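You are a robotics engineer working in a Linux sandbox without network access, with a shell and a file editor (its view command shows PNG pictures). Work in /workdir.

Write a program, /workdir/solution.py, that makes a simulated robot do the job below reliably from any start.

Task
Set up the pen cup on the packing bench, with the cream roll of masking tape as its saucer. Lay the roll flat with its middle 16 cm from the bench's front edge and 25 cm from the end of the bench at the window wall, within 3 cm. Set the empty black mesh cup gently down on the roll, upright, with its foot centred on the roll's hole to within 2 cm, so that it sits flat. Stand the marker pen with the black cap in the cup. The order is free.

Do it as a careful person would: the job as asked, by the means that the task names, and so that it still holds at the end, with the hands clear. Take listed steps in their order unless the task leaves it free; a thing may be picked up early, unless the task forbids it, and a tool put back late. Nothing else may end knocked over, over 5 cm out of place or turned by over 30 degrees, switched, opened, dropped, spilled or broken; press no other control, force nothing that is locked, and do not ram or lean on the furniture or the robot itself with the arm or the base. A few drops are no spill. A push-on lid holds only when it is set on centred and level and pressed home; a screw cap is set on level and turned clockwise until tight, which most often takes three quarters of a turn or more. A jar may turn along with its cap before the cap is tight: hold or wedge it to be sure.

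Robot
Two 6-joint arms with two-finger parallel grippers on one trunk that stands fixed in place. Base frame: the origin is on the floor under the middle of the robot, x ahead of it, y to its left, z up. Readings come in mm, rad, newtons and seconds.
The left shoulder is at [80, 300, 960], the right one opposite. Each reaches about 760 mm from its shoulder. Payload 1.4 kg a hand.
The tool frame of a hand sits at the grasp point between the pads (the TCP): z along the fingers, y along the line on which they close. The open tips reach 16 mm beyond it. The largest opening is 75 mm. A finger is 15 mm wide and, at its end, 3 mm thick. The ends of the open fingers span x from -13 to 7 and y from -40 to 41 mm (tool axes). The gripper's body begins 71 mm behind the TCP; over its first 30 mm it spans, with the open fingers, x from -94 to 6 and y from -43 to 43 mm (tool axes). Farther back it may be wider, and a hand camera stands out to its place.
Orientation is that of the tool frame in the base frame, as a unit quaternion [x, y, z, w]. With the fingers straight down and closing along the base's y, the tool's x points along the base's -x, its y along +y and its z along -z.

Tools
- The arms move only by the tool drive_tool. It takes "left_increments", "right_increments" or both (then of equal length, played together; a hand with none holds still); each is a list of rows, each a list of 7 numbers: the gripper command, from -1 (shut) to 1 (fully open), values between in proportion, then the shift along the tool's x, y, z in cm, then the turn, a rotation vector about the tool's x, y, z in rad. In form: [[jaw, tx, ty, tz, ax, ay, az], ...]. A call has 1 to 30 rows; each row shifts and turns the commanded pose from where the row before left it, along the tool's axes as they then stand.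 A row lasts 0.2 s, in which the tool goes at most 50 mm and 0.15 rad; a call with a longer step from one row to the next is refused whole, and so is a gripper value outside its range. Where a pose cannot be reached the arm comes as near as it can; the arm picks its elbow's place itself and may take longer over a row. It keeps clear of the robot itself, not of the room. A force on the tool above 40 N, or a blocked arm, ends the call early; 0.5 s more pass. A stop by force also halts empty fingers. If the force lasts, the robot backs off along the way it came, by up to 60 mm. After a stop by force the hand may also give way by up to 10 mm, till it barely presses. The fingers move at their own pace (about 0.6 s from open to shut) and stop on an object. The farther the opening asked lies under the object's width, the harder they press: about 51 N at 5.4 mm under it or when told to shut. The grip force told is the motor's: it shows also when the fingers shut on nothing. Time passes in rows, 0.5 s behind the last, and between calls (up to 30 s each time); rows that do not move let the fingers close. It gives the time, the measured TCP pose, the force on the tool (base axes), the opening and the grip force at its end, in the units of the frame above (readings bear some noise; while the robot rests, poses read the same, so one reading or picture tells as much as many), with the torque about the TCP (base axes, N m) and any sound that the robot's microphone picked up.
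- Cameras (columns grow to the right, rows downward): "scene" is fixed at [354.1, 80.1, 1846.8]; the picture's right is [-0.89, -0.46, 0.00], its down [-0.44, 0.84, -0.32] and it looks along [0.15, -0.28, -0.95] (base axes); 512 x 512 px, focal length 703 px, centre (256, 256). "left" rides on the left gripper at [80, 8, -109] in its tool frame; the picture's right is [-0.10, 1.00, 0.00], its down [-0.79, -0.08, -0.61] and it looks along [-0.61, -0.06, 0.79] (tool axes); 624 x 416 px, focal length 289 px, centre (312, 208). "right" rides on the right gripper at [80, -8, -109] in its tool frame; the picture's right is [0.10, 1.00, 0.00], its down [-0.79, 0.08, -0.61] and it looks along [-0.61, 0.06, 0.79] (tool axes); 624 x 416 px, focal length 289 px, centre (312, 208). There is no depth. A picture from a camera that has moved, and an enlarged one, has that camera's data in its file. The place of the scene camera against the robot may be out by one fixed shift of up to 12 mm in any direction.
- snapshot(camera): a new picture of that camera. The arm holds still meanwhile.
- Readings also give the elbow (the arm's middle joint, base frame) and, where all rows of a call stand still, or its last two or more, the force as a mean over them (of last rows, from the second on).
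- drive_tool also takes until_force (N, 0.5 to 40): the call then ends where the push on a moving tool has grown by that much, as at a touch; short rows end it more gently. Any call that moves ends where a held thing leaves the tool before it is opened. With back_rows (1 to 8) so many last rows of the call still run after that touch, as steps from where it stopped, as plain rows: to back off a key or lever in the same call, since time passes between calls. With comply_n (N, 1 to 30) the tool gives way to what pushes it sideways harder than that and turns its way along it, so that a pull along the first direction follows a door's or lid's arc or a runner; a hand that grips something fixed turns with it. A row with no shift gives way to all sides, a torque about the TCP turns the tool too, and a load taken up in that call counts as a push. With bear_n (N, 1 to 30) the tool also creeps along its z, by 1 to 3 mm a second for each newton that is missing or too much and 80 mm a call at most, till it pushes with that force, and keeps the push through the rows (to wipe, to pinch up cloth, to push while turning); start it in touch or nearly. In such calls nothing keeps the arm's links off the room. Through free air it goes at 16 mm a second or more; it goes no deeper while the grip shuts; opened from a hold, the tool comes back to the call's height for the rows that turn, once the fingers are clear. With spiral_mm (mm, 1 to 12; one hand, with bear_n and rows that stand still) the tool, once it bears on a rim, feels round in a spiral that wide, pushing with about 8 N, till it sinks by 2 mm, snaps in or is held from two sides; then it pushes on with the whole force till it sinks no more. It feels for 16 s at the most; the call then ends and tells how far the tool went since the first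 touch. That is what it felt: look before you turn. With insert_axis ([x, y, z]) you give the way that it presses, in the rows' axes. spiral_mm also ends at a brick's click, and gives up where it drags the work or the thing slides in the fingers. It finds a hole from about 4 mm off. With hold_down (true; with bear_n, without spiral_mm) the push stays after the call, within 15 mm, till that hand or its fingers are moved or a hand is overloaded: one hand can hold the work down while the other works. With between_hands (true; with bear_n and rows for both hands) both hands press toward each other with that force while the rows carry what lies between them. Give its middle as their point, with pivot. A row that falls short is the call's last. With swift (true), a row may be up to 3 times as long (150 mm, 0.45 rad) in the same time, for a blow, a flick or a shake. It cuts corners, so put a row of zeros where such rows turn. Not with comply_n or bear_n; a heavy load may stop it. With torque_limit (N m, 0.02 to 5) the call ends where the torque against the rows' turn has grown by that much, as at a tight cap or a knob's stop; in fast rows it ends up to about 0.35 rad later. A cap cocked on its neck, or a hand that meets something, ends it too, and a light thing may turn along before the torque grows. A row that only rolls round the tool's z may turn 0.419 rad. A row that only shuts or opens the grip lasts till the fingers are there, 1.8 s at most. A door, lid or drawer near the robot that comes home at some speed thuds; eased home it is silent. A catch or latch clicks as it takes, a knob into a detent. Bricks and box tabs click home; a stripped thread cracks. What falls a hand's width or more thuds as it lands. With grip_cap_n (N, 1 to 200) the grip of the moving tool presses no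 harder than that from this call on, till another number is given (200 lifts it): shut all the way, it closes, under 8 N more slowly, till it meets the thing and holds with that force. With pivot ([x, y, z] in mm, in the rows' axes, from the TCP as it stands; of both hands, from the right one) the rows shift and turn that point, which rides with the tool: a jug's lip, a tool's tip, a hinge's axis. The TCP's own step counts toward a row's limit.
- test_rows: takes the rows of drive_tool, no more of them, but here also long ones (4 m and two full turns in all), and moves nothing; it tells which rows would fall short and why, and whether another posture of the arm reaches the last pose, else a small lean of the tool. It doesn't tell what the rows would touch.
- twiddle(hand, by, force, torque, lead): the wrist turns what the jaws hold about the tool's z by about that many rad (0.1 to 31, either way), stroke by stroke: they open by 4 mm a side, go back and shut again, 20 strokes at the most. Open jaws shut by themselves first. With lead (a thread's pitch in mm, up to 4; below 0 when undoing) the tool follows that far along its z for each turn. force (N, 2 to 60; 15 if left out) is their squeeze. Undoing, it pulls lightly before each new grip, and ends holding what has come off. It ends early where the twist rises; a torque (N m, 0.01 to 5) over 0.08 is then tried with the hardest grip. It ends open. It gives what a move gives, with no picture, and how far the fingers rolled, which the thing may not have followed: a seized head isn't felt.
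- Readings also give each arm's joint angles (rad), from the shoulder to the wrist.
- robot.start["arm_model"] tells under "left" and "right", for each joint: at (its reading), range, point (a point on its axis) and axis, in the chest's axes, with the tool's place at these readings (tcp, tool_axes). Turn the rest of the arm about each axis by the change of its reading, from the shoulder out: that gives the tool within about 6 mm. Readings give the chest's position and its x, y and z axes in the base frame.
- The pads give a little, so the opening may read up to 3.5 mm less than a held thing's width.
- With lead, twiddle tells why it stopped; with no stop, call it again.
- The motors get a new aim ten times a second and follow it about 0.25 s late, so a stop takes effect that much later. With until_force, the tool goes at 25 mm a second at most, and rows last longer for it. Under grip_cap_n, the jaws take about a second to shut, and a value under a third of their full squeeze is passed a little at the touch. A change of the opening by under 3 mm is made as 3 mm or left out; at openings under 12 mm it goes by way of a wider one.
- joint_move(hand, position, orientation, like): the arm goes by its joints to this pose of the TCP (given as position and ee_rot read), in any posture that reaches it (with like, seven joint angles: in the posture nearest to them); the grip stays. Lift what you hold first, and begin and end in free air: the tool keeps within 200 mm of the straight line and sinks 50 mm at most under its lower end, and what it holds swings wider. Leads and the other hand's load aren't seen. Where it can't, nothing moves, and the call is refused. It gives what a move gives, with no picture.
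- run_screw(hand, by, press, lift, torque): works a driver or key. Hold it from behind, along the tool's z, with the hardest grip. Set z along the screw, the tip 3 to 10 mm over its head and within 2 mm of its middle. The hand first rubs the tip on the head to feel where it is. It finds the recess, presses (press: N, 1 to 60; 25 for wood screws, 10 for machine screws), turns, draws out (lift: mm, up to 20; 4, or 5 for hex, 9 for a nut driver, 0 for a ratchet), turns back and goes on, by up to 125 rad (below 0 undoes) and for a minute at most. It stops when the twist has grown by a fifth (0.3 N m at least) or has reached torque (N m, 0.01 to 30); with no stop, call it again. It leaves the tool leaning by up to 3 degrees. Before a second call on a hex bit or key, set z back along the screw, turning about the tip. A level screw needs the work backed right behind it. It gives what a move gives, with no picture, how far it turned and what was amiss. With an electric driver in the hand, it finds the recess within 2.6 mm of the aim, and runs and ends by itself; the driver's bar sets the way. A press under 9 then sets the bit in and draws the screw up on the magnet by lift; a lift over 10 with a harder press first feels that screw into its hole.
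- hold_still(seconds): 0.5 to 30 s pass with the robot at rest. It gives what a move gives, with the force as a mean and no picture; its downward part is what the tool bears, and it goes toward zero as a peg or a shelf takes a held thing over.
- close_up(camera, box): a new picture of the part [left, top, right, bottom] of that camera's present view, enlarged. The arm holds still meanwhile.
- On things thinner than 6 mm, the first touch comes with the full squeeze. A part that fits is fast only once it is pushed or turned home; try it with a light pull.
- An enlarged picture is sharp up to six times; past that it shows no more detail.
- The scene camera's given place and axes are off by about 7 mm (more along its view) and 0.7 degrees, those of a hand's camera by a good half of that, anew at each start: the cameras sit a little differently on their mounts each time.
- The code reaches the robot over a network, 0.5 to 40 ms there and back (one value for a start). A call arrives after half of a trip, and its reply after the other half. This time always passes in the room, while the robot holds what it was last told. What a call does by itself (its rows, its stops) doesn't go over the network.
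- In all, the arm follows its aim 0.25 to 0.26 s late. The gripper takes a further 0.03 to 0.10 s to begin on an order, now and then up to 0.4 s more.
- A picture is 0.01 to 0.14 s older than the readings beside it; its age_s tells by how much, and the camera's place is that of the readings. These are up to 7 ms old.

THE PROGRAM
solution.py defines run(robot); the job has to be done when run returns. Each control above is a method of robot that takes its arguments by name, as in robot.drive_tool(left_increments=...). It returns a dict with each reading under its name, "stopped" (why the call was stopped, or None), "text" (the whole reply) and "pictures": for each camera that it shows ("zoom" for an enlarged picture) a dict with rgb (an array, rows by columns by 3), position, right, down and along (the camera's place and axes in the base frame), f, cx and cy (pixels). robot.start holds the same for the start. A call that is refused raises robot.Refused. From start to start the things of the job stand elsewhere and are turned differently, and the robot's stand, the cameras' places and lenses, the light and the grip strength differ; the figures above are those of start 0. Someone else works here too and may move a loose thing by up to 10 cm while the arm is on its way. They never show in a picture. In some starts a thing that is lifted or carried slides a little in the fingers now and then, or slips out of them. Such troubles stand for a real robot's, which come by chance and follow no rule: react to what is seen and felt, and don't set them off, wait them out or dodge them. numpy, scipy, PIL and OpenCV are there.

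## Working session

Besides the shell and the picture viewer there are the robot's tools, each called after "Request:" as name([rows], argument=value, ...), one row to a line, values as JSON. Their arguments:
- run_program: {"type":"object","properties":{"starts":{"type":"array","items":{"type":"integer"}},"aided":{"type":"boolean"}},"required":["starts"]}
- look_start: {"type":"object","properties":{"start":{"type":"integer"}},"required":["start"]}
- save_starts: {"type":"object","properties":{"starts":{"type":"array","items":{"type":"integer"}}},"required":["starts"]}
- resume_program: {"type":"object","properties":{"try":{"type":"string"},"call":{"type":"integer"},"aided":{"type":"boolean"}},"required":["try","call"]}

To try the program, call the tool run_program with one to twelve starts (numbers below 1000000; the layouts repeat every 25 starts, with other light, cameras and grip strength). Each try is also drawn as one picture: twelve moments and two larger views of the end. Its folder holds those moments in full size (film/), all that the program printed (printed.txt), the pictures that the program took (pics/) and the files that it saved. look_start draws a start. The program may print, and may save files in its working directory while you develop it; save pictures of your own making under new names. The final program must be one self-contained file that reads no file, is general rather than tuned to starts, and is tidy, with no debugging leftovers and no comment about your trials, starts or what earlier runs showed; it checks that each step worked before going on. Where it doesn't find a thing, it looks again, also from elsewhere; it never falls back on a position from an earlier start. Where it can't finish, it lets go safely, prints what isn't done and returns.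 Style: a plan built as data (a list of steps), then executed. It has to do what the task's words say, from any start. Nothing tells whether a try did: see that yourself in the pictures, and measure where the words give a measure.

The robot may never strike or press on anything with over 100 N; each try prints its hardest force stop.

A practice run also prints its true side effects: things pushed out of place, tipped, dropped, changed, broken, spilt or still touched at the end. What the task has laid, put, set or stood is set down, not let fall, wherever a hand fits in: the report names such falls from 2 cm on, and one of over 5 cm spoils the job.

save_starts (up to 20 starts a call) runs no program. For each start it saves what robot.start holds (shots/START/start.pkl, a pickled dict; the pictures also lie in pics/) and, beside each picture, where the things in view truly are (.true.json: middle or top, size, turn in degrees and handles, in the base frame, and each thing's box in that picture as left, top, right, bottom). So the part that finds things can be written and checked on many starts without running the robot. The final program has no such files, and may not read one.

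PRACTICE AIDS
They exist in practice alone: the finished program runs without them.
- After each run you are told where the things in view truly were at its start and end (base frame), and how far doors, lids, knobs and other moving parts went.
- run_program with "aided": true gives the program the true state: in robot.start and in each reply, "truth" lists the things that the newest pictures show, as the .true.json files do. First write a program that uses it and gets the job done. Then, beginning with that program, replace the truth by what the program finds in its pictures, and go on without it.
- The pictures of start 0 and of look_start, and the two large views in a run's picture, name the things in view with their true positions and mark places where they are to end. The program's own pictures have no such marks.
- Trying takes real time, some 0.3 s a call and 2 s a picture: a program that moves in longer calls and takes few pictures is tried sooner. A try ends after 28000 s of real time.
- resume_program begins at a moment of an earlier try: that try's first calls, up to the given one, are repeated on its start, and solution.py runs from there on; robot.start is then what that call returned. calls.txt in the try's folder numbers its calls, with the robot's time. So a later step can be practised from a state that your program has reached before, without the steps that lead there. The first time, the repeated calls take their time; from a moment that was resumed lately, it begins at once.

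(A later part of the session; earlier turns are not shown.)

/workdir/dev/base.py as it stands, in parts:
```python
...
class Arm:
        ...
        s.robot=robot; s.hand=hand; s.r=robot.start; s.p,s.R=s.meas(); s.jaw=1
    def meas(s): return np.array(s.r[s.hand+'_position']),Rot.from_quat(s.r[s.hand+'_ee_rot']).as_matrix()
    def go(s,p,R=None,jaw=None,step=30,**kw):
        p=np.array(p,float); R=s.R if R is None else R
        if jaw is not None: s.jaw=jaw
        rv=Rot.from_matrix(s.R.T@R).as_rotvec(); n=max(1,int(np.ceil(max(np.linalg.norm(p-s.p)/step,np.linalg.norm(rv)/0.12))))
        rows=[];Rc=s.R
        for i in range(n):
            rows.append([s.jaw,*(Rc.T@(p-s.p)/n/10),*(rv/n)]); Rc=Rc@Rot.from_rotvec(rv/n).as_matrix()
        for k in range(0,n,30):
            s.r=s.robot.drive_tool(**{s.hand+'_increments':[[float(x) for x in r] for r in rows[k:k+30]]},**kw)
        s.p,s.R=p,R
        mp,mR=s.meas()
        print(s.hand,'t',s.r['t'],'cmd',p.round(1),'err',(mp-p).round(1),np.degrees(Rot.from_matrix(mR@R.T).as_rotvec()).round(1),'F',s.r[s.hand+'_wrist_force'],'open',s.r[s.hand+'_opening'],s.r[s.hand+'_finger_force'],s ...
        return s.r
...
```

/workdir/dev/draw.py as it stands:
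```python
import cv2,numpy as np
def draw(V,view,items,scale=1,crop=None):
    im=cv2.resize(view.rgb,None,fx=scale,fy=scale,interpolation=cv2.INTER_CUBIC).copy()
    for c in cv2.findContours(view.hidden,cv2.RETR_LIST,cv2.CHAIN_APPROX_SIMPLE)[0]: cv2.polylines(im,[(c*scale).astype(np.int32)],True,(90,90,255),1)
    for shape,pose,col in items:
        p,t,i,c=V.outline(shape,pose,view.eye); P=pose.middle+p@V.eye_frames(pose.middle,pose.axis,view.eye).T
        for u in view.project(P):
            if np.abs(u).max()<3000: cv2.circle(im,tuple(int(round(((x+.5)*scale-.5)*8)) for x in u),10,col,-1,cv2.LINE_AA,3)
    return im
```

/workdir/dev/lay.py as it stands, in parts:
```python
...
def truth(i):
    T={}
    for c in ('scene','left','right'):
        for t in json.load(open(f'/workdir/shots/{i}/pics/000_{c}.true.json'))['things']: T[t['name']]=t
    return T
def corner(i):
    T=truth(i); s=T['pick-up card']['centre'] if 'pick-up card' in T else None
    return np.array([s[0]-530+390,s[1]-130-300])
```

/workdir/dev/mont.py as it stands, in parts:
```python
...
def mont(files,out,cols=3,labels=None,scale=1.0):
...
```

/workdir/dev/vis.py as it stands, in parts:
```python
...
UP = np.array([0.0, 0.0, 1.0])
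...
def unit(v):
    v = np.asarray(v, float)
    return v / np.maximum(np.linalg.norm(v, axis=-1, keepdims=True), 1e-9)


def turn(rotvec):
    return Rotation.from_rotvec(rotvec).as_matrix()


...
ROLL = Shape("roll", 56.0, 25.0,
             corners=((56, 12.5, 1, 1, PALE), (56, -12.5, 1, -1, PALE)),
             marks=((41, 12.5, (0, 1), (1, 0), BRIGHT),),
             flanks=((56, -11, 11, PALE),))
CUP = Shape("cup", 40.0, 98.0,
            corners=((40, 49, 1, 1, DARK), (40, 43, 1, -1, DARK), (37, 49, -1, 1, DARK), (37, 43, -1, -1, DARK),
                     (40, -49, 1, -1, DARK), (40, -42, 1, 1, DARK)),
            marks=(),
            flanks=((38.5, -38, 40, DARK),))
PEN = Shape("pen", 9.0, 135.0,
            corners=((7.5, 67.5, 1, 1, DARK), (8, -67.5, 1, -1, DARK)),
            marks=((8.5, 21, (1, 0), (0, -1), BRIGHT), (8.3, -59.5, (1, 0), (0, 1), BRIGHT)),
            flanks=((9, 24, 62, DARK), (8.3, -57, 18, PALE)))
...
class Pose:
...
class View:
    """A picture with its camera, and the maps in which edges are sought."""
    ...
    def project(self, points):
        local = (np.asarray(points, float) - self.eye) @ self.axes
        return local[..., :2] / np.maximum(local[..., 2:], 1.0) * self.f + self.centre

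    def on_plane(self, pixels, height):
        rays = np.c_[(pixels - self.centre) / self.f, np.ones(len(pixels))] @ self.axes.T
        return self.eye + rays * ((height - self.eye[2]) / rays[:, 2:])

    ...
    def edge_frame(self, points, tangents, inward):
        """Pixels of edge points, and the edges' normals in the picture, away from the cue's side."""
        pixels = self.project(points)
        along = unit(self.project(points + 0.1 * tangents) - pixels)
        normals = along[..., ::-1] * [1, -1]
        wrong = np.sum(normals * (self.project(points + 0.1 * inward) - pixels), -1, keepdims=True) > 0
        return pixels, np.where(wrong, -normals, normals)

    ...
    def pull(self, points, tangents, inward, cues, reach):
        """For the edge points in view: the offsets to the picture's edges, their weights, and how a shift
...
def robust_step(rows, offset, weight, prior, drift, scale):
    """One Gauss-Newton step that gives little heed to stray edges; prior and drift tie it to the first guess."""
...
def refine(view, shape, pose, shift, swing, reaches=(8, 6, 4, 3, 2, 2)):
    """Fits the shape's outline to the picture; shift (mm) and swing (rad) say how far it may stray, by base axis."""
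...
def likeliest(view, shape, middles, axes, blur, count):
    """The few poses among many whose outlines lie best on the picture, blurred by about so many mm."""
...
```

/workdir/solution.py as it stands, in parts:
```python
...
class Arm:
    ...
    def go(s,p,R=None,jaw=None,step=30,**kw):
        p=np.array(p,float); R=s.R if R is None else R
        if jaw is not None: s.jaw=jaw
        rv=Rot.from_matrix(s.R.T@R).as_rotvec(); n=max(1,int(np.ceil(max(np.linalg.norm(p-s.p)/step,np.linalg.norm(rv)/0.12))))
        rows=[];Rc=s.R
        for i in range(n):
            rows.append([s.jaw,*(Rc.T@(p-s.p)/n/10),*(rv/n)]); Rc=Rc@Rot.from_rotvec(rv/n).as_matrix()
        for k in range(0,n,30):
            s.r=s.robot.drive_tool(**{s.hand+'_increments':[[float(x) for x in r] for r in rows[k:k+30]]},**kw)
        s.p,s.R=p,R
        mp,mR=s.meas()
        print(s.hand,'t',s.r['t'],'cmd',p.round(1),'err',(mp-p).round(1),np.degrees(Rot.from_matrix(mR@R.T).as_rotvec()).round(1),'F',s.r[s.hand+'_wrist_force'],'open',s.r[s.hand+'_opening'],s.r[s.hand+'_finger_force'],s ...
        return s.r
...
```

```bash
cd /workdir
cat > dev/t2.py <<'E'
import sys,time,pickle,json;sys.path.insert(0,'dev')
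import vis as V; from vis import *; from lay import *; from draw import *; from mont import *
np.set_printoptions(precision=1,suppress=True,linewidth=200)
def load(f):
    d=json.load(open(f+'.json')); d['rgb']=np.array(Image.open(f+'.png').convert('RGB')); return d
ims=[];T=truth(0)
for k,(sh,n) in enumerate(((CUP,'pen pot'),(ROLL,'masking tape'),(PEN,'marker pen'))):
    v=View(load(f'runs/003_start0/pics/00{k+1}_zoom')); a=np.radians(T[n]['yaw'])
    p=Pose(np.array(T[n]['centre'])+[-2.6,-12.3,0],UP if sh is not PEN else np.array([np.cos(a),np.sin(a),0]))
    p=refine(v,sh,p,[10,10,10],[.1,.1,.1],(10,8,6,4,3,2,2)); print(p); ims.append(draw(V,v,[(sh,p,(255,0,0))]))
L=pickle.load(open('runs/005_start3/log.pkl','rb'))
for i,sh,n in ((2,ROLL,'masking tape'),(3,ROLL,'masking tape'),(7,CUP,'pen pot'),(8,CUP,'pen pot'),(16,PEN,'marker pen'),(21,CUP,'pen pot')):
    v=View(L[i]['pic']); t=L[i]['truth'][n]; a=np.radians(t['yaw']); ax=UP if sh is not PEN else np.array([np.cos(a),np.sin(a),0]); C=np.array(t['centre'],float)
    rng=np.random.default_rng(0); g=C+rng.normal(size=(30000,3))*[12,12,8]; axs=unit(ax+rng.normal(size=(30000,3))*.05)
    c=[refine(v,sh,p,[10,10,10],[.1,.1,.1]) for p in likeliest(v,sh,g,axs,3,8)]; c.sort(key=lambda p:-p.quality); p=c[0]
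    print(i,p.middle-C,np.degrees(np.cross(ax,p.axis)),[round(q.quality,2) for q in c]); ims.append(cv2.resize(draw(V,v,[(sh,p,(255,0,0))]),None,fx=.82,fy=.82,interpolation=cv2.INTER_AREA))
mont(ims,'view/a.png',3)
E
python3 dev/t2.py
```

```text
Pose(middle=array([ 660.5, -214.5,  904.7]), axis=array([-0.,  0.,  1.]), quality=np.float32(0.49260667))
Pose(middle=array([ 519.4, -194.1,  862. ]), axis=array([-0.,  0.,  1.]), quality=np.float32(0.9752066))
Pose(middle=array([403.8, -37.3, 853.5]), axis=array([ 0.1, -1. ,  0. ]), quality=np.float32(0.6583398))
2 [ 0.5  6.5 -4.6] [ 0.5 -1.2  0. ] [np.float32(0.96), np.float32(0.96), np.float32(0.79), np.float32(0.79), np.float32(0.79), np.float32(0.78), np.float32(0.74), np.float32(0.74)]
3 [-0.2  5.1 -4.8] [ 0.5 -1.2  0. ] [np.float32(0.84), np.float32(0.84), np.float32(0.84), np.float32(0.84), np.float32(0.84), np.float32(0.84), np.float32(0.84), np.float32(0.55)]
7 [-1.2  4.2  3.2] [ 3.  -0.7  0. ] [np.float32(0.63), np.float32(0.58), np.float32(0.57), np.float32(0.56), np.float32(0.55), np.float32(0.53), np.float32(0.4), np.float32(0.39)]
8 [0.  8.9 1.1] [ 3.  -0.3  0. ] [np.float32(0.55), np.float32(0.54), np.float32(0.54), np.float32(0.52), np.float32(0.46), np.float32(0.41), np.float32(0.37), np.float32(0.35)]
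16 [ 0.9  6.4 12.5] [-0.5  0.  -2.5] [np.float32(0.87), np.float32(0.87), np.float32(0.87), np.float32(0.82), np.float32(0.8), np.float32(0.8), np.float32(0.76), np.float32(0.74)]
21 [ 4.4  7.3 -1.8] [ 1.6 -1.   0. ] [np.float32(0.81), np.float32(0.81), np.float32(0.81), np.float32(0.8), np.float32(0.8), np.float32(0.63), np.float32(0.51), np.float32(0.46)]
```

View /workdir/view/a.png

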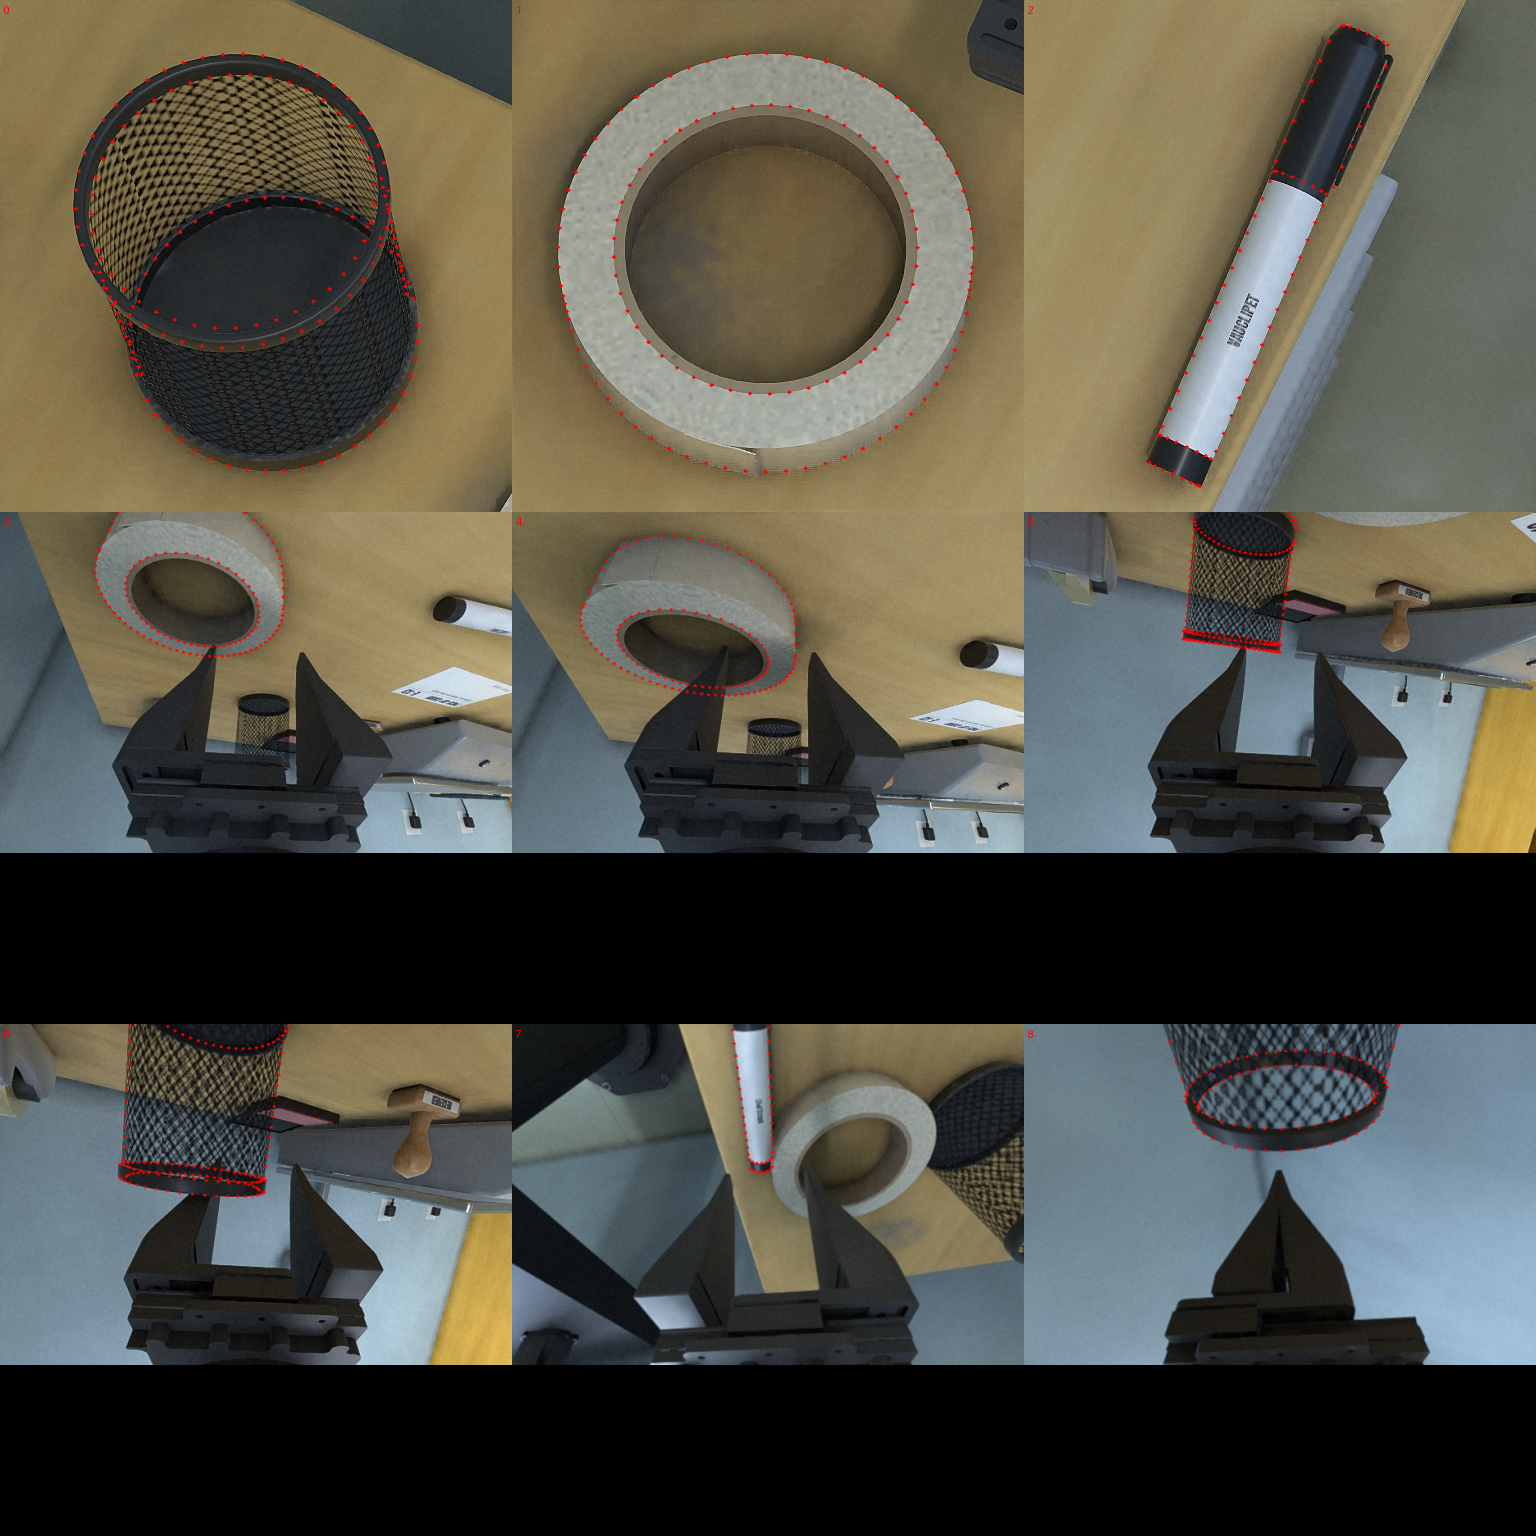

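```bash
cd /workdir
python3 - <<'E'
import sys,pickle;sys.path.insert(0,'dev')
from vis import *; from mont import *; from lay import *
np.set_printoptions(precision=1,suppress=True,linewidth=200)
d=pickle.load(open('shots/0/start.pkl','rb')); v=View(d['pictures']['right'])
print(v.on_plane(np.array([[253,45],[247,190.]]),0))
d=pickle.load(open('shots/18/start.pkl','rb')); v=View(d['pictures']['scene']); print(corner(18),v.on_plane(np.array([[386,400],[387,470.]]),0))
d=pickle.load(open('shots/10/start.pkl','rb')); v=View(d['pictures']['scene']); print(corner(10),v.on_plane(np.array([[386,400],[380,470.]]),0))
print([pickle.load(open(f'shots/{i}/start.pkl','rb'))['pictures'][h]['f'] for i in range(20) for h in ('left','right')])
L=pickle.load(open('runs/005_start3/log.pkl','rb'))
ims=[]
for i in (7,0):
    e=L[i]; v=View(e['pic']); p,R=e['meas']; w=e['open']/2
    im=(np.clip(v.rgb/255.,0,1)**0.5*255).astype(np.uint8); im=cv2.resize(im,None,fx=2,fy=2,interpolation=cv2.INTER_CUBIC)
    for s in (1,-1):
        for poly,col in (([(6,3,16),(6,7,-10),(6,25,-60),(6,25,-70)],(255,0,0)),([(6,0,16),(6,0,-10),(6,3,-60)],(0,255,0)),([(6,0,16),(-6,0,16),(-20,0,0),(-40,1,-25),(-60,2,-45),(-90,3,-60)],(255,255,0))):
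            P=np.array([(x,s*(w+y),z) for x,y,z in poly]); u=(v.project(p+P@R.T)+.5)*2-.5
            cv2.polylines(im,[u.round().astype(np.int32)],False,col,1)
    u=(v.project(p+np.array([(6,50,-71),(6,-50,-71),(-94,-50,-71),(-94,50,-71)])@R.T)+.5)*2; cv2.polylines(im,[u.round().astype(np.int32)],True,(0,255,255),1)
    ims.append(im[260:,160:1060])
ims.append(L[0]['scene']['rgb'])
mont(ims,'view/a.png',2)
E
```

```text
[[ 487.8 -459.9    0. ]
 [1025.9 -493.8   -0. ]]
[ 390. -350.] [[ 285.  -511.3    0. ]
 [  61.  -503.6    0. ]]
[ 390. -300.] [[ 312.2 -436.7    0. ]
 [ 115.  -446.2   -0. ]]
[289.2, 289.2, 289.2, 289.2, 289.2, 289.2, 289.2, 289.2, 289.2, 289.2, 289.2, 289.2, 289.2, 289.2, 289.2, 289.2, 289.2, 289.2, 289.2, 289.2, 289.2, 289.2, 289.2, 289.2, 289.2, 289.2, 289.2, 289.2, 289.2, 289.2, 289.2, 289.2, 289.2, 289.2, 289.2, 289.2, 289.2, 289.2, 289.2, 289.2]
```

View /workdir/view/a.png

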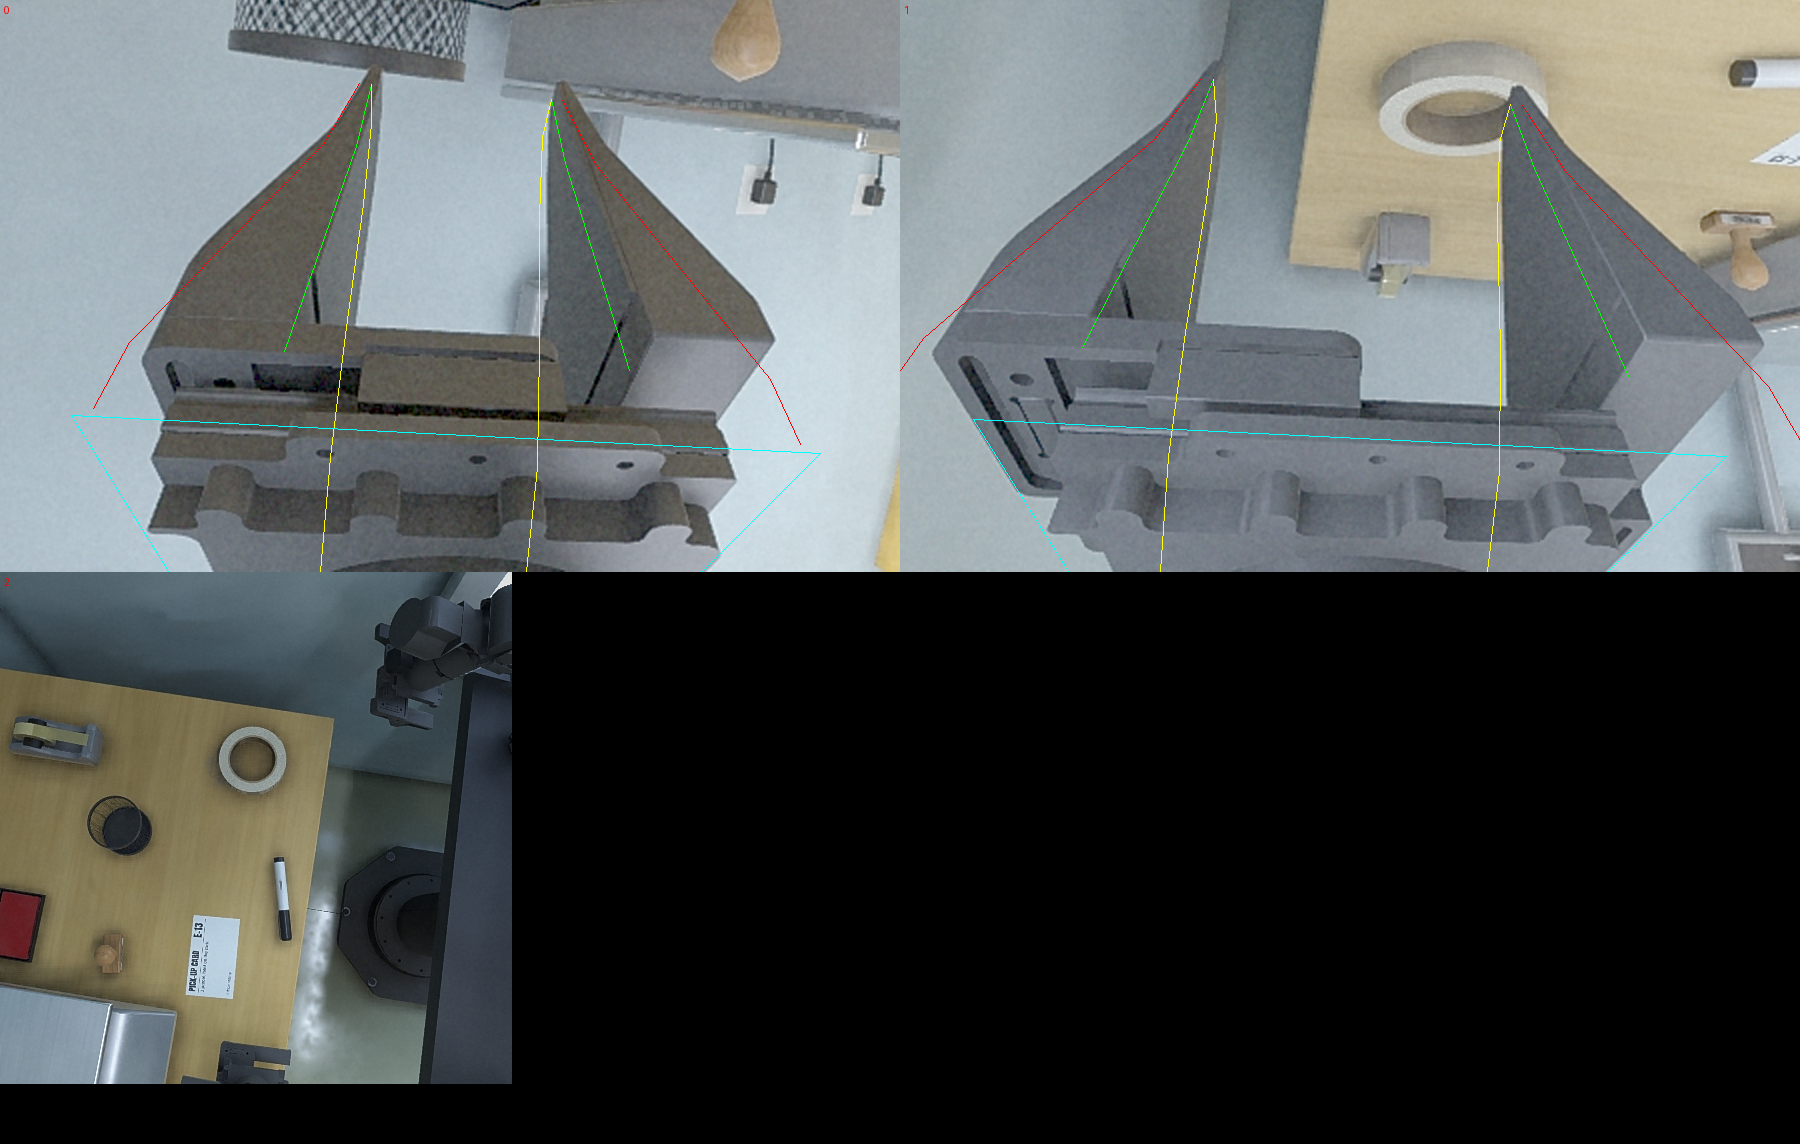

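```bash
cd /workdir
cat > dev/fing.py <<'E'
import sys,pickle;sys.path.insert(0,'dev')
from vis import *; from mont import *
from scipy.optimize import least_squares
np.set_printoptions(precision=2,suppress=True,linewidth=200)
def model(k,w):
    zt,yb,yc,zc,yd,ye,yf=k
    segs=[((6,0.6,zt),(6,yb-0.6,zt),3,(0,0,-1)),((6,yb+.3,zt-2),(6,yc,zc),10,(0,-1,0)),((6,yc,zc),(6,yd,-42),10,(0,-1,0)),((-8,ye,13),(-40,yf,-25),12,(0,1,0))]
    P,T,I=[],[],[]
    for s in (1,-1):
        for a,b,n,i in segs:
            a,b=np.array(a,float),np.array(b,float); m=np.array([1,s,1.])
            P.append((np.linspace(a,b,n)+[0,w,0])*m); T.append(np.tile(unit(b-a)*m,(n,1))); I.append(np.tile(np.array(i)*m,(n,1)))
    return np.concatenate(P),np.concatenate(T),np.concatenate(I)
data=[]
for i in range(40):
    d=pickle.load(open(f'shots/{i}/start.pkl','rb'))
    for h in ('left','right'):
        data.append([View(d['pictures'][h]),np.array(d[h+'_position']),Rotation.from_quat(d[h+'_ee_rot']).as_matrix(),d[h+'_opening']/2])
L=pickle.load(open('runs/005_start3/log.pkl','rb'))
for j in (0,1,6,7,15,19): e=L[j]; data.append([View(e['pic']),*e['meas'],e['open']/2])
k=np.array([16,3,7,-10,22,0,1.]); rng=np.random.default_rng(0)
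X=[]
for v,p,R,w in data:
    P,T,I=model(k,w); g=rng.normal(size=(6000,3))*4.5
    px,n=v.edge_frame(p+(P+g[:,None])@R.T,T@R.T,I@R.T); m=cv2.GaussianBlur(v.cues[0],(0,0),1.5)
    a,b=[np.clip(np.round(px+s*3*n),0,[623,415]).astype(int) for s in (-1,1)]
    X.append(np.r_[g[np.argmax(np.clip(m[a[...,1],a[...,0]]-m[b[...,1],b[...,0]],-.3,.6).mean(1))],0,0,0])
X=np.array(X)
def place(P,x): return (P-[80,0,-109])@turn(x[3:]).T+[80,0,-109]+x[:3]
for it,reach in enumerate((6,5,4,3,3,2,2,2,2,2,2,2)):
    obs=[];Q=[]
    for j,(v,p,R,w) in enumerate(data):
        P,T,I=model(k,w); W=p+place(P,X[j])@R.T
        _,off,wt,sl,_=v.pull(W,T@R.T,I@R.T,np.zeros(len(P),int),reach); sl=sl@R
        rows=np.c_[sl,np.cross(P-[80,0,-109],sl)]
        J=np.array([np.sum((model(k+e,w)[0]-P)*sl,1) for e in np.eye(7)*.01]).T/.01
        prior=np.diag(0.5/np.array([4,4,4,.005,.005,.005])**2)
        st=robust_step(rows,off,wt,prior,X[j],1.0); r=off-rows@st; ww=wt/(1+r**2)**2
        obs.append((rows,J,off,ww,prior)); Q.append(np.mean(wt*(abs(r)<1.2)))
    H=np.eye(7)*1e-3; g=np.zeros(7); S=[]
    for j,(rows,J,off,ww,prior) in enumerate(obs):
        A=np.linalg.inv(rows.T@(rows*ww[:,None])+prior); B=rows.T@(J*ww[:,None]); c=rows.T@(ww*off)-prior@X[j]
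        H+=J.T@(J*ww[:,None])-B.T@A@B; g+=J.T@(ww*off)-B.T@A@c; S.append((A,B,c))
    dk=np.linalg.solve(H,g); k+=dk
    for j,(A,B,c) in enumerate(S): X[j]+=A@(c-B@dk)
print(k,'mean',X[:80].mean(0),'sd',X[:80].std(0),np.degrees(X[:80,3:].std(0)),'Q',np.percentile(Q,[0,10,50,90]))
print(X[0:80:2].mean(0),X[1:80:2].mean(0)); print(X[[7,80,81,82,83]]); print(X[[6,84,85]]); print(np.array(Q)[80:])
E
python3 dev/fing.py
```

```text
[ 15.09   2.46   7.24 -11.42  20.02  -0.3    1.04] mean [ 0.11  0.21 -0.98 -0.   -0.   -0.  ] sd [3.45 2.37 4.5  0.   0.   0.  ] [0.17 0.17 0.12] Q [0.6  0.7  0.94 1.  ]
[-0.55  0.47 -1.6  -0.    0.   -0.  ] [ 0.77 -0.05 -0.36  0.   -0.    0.  ]
[[ 1.48  1.46  7.16  0.    0.   -0.  ]
 [ 2.16  2.01  6.63  0.01 -0.   -0.  ]
 [ 2.03  1.94  6.19  0.01  0.   -0.  ]
 [ 1.95  1.88  6.09  0.    0.   -0.  ]
 [ 2.35  2.55  5.76  0.01  0.   -0.  ]]
[[-0.25 -0.4  -4.69  0.01 -0.   -0.  ]
 [-0.41  0.8  -4.72  0.01 -0.   -0.  ]
 [-6.94 -0.02  3.92  0.01 -0.    0.  ]]
[0.95 0.94 0.94 0.94 1.   0.61]
```

```bash
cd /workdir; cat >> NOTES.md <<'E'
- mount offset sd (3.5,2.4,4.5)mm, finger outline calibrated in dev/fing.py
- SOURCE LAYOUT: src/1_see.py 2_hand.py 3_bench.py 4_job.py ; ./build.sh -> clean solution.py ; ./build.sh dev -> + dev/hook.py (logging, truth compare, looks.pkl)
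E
mkdir -p src; cat > src/1_see.py <<'E'
"""Lays the tape roll at its place on the bench, sets the mesh cup on it and stands the marker in the cup.

Things are found by fitting their outlines to the pictures. All places are kept as the scene camera sees
them; each hand learns from its own camera how its readings differ from that. Lengths are in mm.
"""
from dataclasses import dataclass
from typing import Callable

import cv2
import numpy as np
from scipy.spatial.transform import Rotation, Slerp

FROM_FRONT, FROM_END = 160.0, 250.0
BENCH_TOP, SLAB = 850.0, 28.0
UP = np.array([0.0, 0.0, 1.0])
DARK, BRIGHT, PALE = range(3)
RANDOM = np.random.default_rng(0)


class Trouble(Exception):
    """A step went otherwise than planned: the robot lets go, looks again and retries."""


def unit(vector):
    vector = np.asarray(vector, float)
    return vector / np.maximum(np.linalg.norm(vector, axis=-1, keepdims=True), 1e-9)


def level(vector):
    return np.asarray(vector, float) * [1, 1, 0]


def norm(vector):
    return float(np.linalg.norm(vector))


def turn(rotvec):
    return Rotation.from_rotvec(rotvec).as_matrix()


def rotvec_of(matrix):
    return Rotation.from_matrix(matrix).as_rotvec()


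def angle_between(a, b):
    return float(np.arctan2(norm(np.cross(a, b)), np.dot(a, b)))


def swing_onto(a, b):
    """The least turn that takes direction a to direction b."""
    return turn(unit(np.cross(a, b)) * angle_between(a, b))


# ---------------------------------------------------------------- the things and how they are seen

@dataclass(frozen=True)
class Shape:
    """A solid of revolution; heights count along its axis from its middle, and each edge names the cue that
    is high on its inner side."""
    name: str
    radius: float
    length: float
    corners: tuple  # radius, height, outer (1) or inner (-1) wall, upper (1) or lower (-1) face, cue
    marks: tuple    # radius, height, the face's normal, the way to the inner side (both radial, axial), cue
    flanks: tuple   # radius, from height, to height, cue
    sure: float     # share of the outline that has to match


ROLL = Shape("roll", 56.0, 25.0,
             corners=((56, 12.5, 1, 1, PALE), (56, -12.5, 1, -1, PALE)),
             marks=((41, 12.5, (0, 1), (1, 0), BRIGHT),),
             flanks=((56, -11, 11, PALE),), sure=0.55)
CUP = Shape("cup", 40.0, 98.0,
            corners=((40, 49, 1, 1, DARK), (40, 42, 1, -1, DARK), (37.5, 49, -1, 1, DARK), (37.5, 42, -1, -1, DARK),
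                     (39.7, -49, 1, -1, DARK), (39.7, -42, 1, 1, DARK)),
            marks=(),
            flanks=((38.5, -38, 39, DARK),), sure=0.5)
PEN = Shape("pen", 9.0, 135.0,
            corners=((7.5, 67.5, 1, 1, DARK), (8, -67.5, 1, -1, DARK)),
            marks=((8.5, 18.7, (1, 0), (0, -1), BRIGHT), (8.3, -59.5, (1, 0), (0, 1), BRIGHT)),
            flanks=((9, 23, 62, DARK), (8.3, -57, 16, PALE)), sure=0.7)


@dataclass
class Thing:
    """A shape at a place. The cup's axis points to its mouth, the pen's to its cap."""
    shape: Shape
    middle: np.ndarray
    axis: np.ndarray
    quality: float = 0.0
    share: float = 0.0

    def along(self, height):
        return self.middle + height * self.axis

    @property
    def foot(self):
        return self.along(-np.sign(self.axis[2]) * self.shape.length / 2)

    @property
    def tilt(self):
        return angle_between(self.axis, UP)

    @property
    def top(self):
        return self.middle[2] + half_height(self.shape, self.axis)

    @property
    def sure(self):
        return self.quality >= self.shape.sure

    def skin(self):
        """Points on the circles round its ends and its middle."""
        first = unit(np.cross(self.axis, [0.3, 0.5, 0.1]))
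        ring = turn(np.outer(np.arange(12) * np.pi / 6, self.axis)) @ first * self.shape.radius
        return np.concatenate([self.along(k * self.shape.length) + ring for k in (-0.5, 0, 0.5)])


def half_height(shape, axis):
    upright = np.minimum(np.abs(axis[..., 2]), 1)
    return upright * shape.length / 2 + np.sqrt(1 - upright ** 2) * shape.radius


def eye_frames(middle, axis, eye):
    """For things at these places, the rows (towards the eye, sideways, axis)."""
    out = eye - middle
    first = unit(out - np.sum(out * axis, -1, keepdims=True) * axis)
    return np.stack([first, np.cross(axis, first), axis], -2)


def outline(thing, eye):
    """The edge points that show, in the thing's eye frame, with their tangents, inward directions and cues."""
    shape = thing.shape
    far, _, high = eye_frames(thing.middle, thing.axis, eye) @ (eye - thing.middle)
    parts = []

    def circle(radius, height, inward, cue, shows):
        angle = np.linspace(-np.pi, np.pi, int(np.clip(1.2 * radius, 16, 64)), endpoint=False) + 0.04
        out = np.c_[np.cos(angle), np.sin(angle), 0 * angle]
        out = out[shows(far * out[:, 0] - radius, high - height)]
        parts.append((radius * out + height * UP, np.cross(UP, out), inward[0] * out + inward[1] * UP,
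                      np.full(len(out), cue)))

    for radius, height, wall, face, cue in shape.corners:
        circle(radius, height, (-wall, -face), cue, lambda a, b: (wall * a > 0) != (face * b > 0))
    for radius, height, normal, inward, cue in shape.marks:
        circle(radius, height, inward, cue, lambda a, b: normal[0] * a + normal[1] * b > 0.15 * np.hypot(a, b))
    for radius, low, top, cue in shape.flanks:
        if far > 1.5 * radius:
            heights = np.linspace(low, top, max(3, int((top - low) / 5)))[:, None]
            ones = np.ones_like(heights)
            for sign in (1, -1):
                out = np.array([radius / far, sign * np.sqrt(1 - (radius / far) ** 2), 0.0])
                parts.append((radius * out + heights * UP, ones * UP, -ones * out, np.full(len(heights), cue)))
    points, tangents, inward, cues = (np.concatenate(column) for column in zip(*parts))
    keep = np.ones(len(points), bool)
    if shape is CUP and high > CUP.length / 2:
        # The black rim doesn't show against the cup's own black floor.
        viewpoint = np.array([far, 0, high])
        behind = viewpoint + (points - viewpoint) * ((high + 45) / (high - points[:, 2:]))
        keep = (points[:, 2] < -40) | (np.hypot(behind[:, 0], behind[:, 1]) > CUP.radius + 1.5)
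    return points[keep], tangents[keep], inward[keep], cues[keep]


def robust_step(rows, offset, weight, prior, drift, scale):
    """A least-squares step that pays little heed to stray edges; prior and drift tie it to the first guess."""
    step = np.zeros(rows.shape[1])
    for width in (3 * scale, 2 * scale, scale, scale):
        w = weight / (1 + ((offset - rows @ step) / width) ** 2) ** 2
        step = np.linalg.solve(rows.T @ (rows * w[:, None]) + prior, rows.T @ (w * offset) - prior @ drift)
    return step


class View:
    """A picture with its camera, and maps of its colours relative to the bench's wood."""

    def __init__(self, picture, wood=None):
        self.eye = np.array(picture["position"], float)
        self.axes = np.array([picture["right"], picture["down"], picture["along"]], float).T
        self.f = picture["f"]
        self.centre = np.array([picture["cx"], picture["cy"]]) - 0.5
        rgb = cv2.GaussianBlur(picture["rgb"].astype(np.float32), (0, 0), 0.6) + 8
        self.height, self.width = rgb.shape[:2]
        grey = rgb.mean(2)
        warm = np.log(rgb[..., 0] / rgb[..., 2])
        lit = grey > 0.7 * np.median(grey)
        woody = lit & (warm > max(0.2, np.percentile(warm[lit], 92) - 0.15))
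        if wood is None or woody.mean() > 0.08:
            woody = woody if woody.any() else lit
            wood = np.median(warm[woody]), np.median(grey[woody])
        self.wood = wood
        self.warm = warm - wood[0]
        self.light = np.log(grey / wood[1])
        shade = np.sqrt(grey / wood[1])
        pale = np.clip(-self.warm / 0.4, -0.2, 1.3) * np.clip((self.light + 0.9) / 0.4, 0, 1)
        self.cues = np.stack([-shade / 0.4, shade / 0.25, pale]).astype(np.float32)
        self.hidden = np.zeros((self.height, self.width), np.uint8)

    def project(self, points):
        local = (np.asarray(points, float) - self.eye) @ self.axes
        return local[..., :2] / np.maximum(local[..., 2:], 1.0) * self.f + self.centre

    def on_plane(self, pixels, height):
        rays = np.c_[(pixels - self.centre) / self.f, np.ones(len(pixels))] @ self.axes.T
        return self.eye + rays * ((height - self.eye[2]) / np.minimum(rays[:, 2:], -1e-3))

    def scale(self, point):
        """Pixels to the mm at this point."""
        return self.f / norm(point - self.eye)

    def index(self, pixels):
        x, y = np.moveaxis(np.round(pixels).astype(int), -1, 0)
        return np.clip(y, 0, self.height - 1), np.clip(x, 0, self.width - 1)

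    def hide(self, points, margin=3):
        """Leaves what lies behind the convex hull of these points out of all fits."""
        hull = cv2.convexHull(np.clip(self.project(points), -4000, 4000).round().astype(np.int32))
        cv2.fillConvexPoly(self.hidden, hull, 1)
        cv2.polylines(self.hidden, [hull], True, 1, 2 * int(margin) + 1)

    def shows(self, pixels):
        y, x = self.index(pixels)
        return (x > 2) & (x < self.width - 3) & (y > 2) & (y < self.height - 3) & (self.hidden[y, x] == 0)

    def edge_frame(self, points, tangents, inward):
        """The pixels of edge points, and the edges' outward normals in the picture."""
        pixels = self.project(points)
        normals = unit(self.project(points + 0.1 * tangents) - pixels)[..., ::-1] * [1, -1]
        wrong = np.sum(normals * (self.project(points + 0.1 * inward) - pixels), -1, keepdims=True) > 0
        return pixels, np.where(wrong, -normals, normals)

    def nearest_edges(self, pixels, normals, cues, reach):
        """The offset along each normal to the likeliest step down of its cue, and that step's size."""
        offsets = np.arange(-reach - 2, reach + 2.01, 0.5)
        profile = np.zeros((len(pixels), len(offsets)), np.float32)
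        for aside in (-1.0, 0.0, 1.0):
            base = pixels + aside * normals[:, ::-1] * [1, -1]
            grid = (base[:, None] + offsets[None, :, None] * normals[:, None]).astype(np.float32)
            for cue in np.unique(cues):
                profile[cues == cue] += cv2.remap(self.cues[cue], grid[cues == cue], None, cv2.INTER_LINEAR,
                                                  borderMode=cv2.BORDER_REPLICATE) / 3
        step = (profile[:, :-6] + profile[:, 1:-5] - profile[:, 5:-1] - profile[:, 6:]) / 2
        before, here, after = step[:, :-2], step[:, 1:-1], step[:, 2:]
        offsets = offsets[4:-4]
        merit = np.where((here >= before) & (here > after), np.minimum(here, 1), 0) * np.exp(-(offsets / reach) ** 2)
        best = np.arange(len(pixels)), merit.argmax(1)
        bend = np.minimum(before[best] + after[best] - 2 * here[best], -1e-6)
        fine = np.clip(0.25 * (before[best] - after[best]) / bend, -0.25, 0.25)
        return offsets[best[1]] + fine, np.where(merit[best] > 0, here[best], 0)

    def pull(self, points, tangents, inward, cues, reach):
        """For the edge points that show: the points, their offsets to the picture's edges, the weights of
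        these, and how a shift of each point moves it across its edge. None if too few show."""
        pixels, normals = self.edge_frame(points, tangents, inward)
        seen = self.shows(pixels)
        if seen.sum() < 12:
            return None
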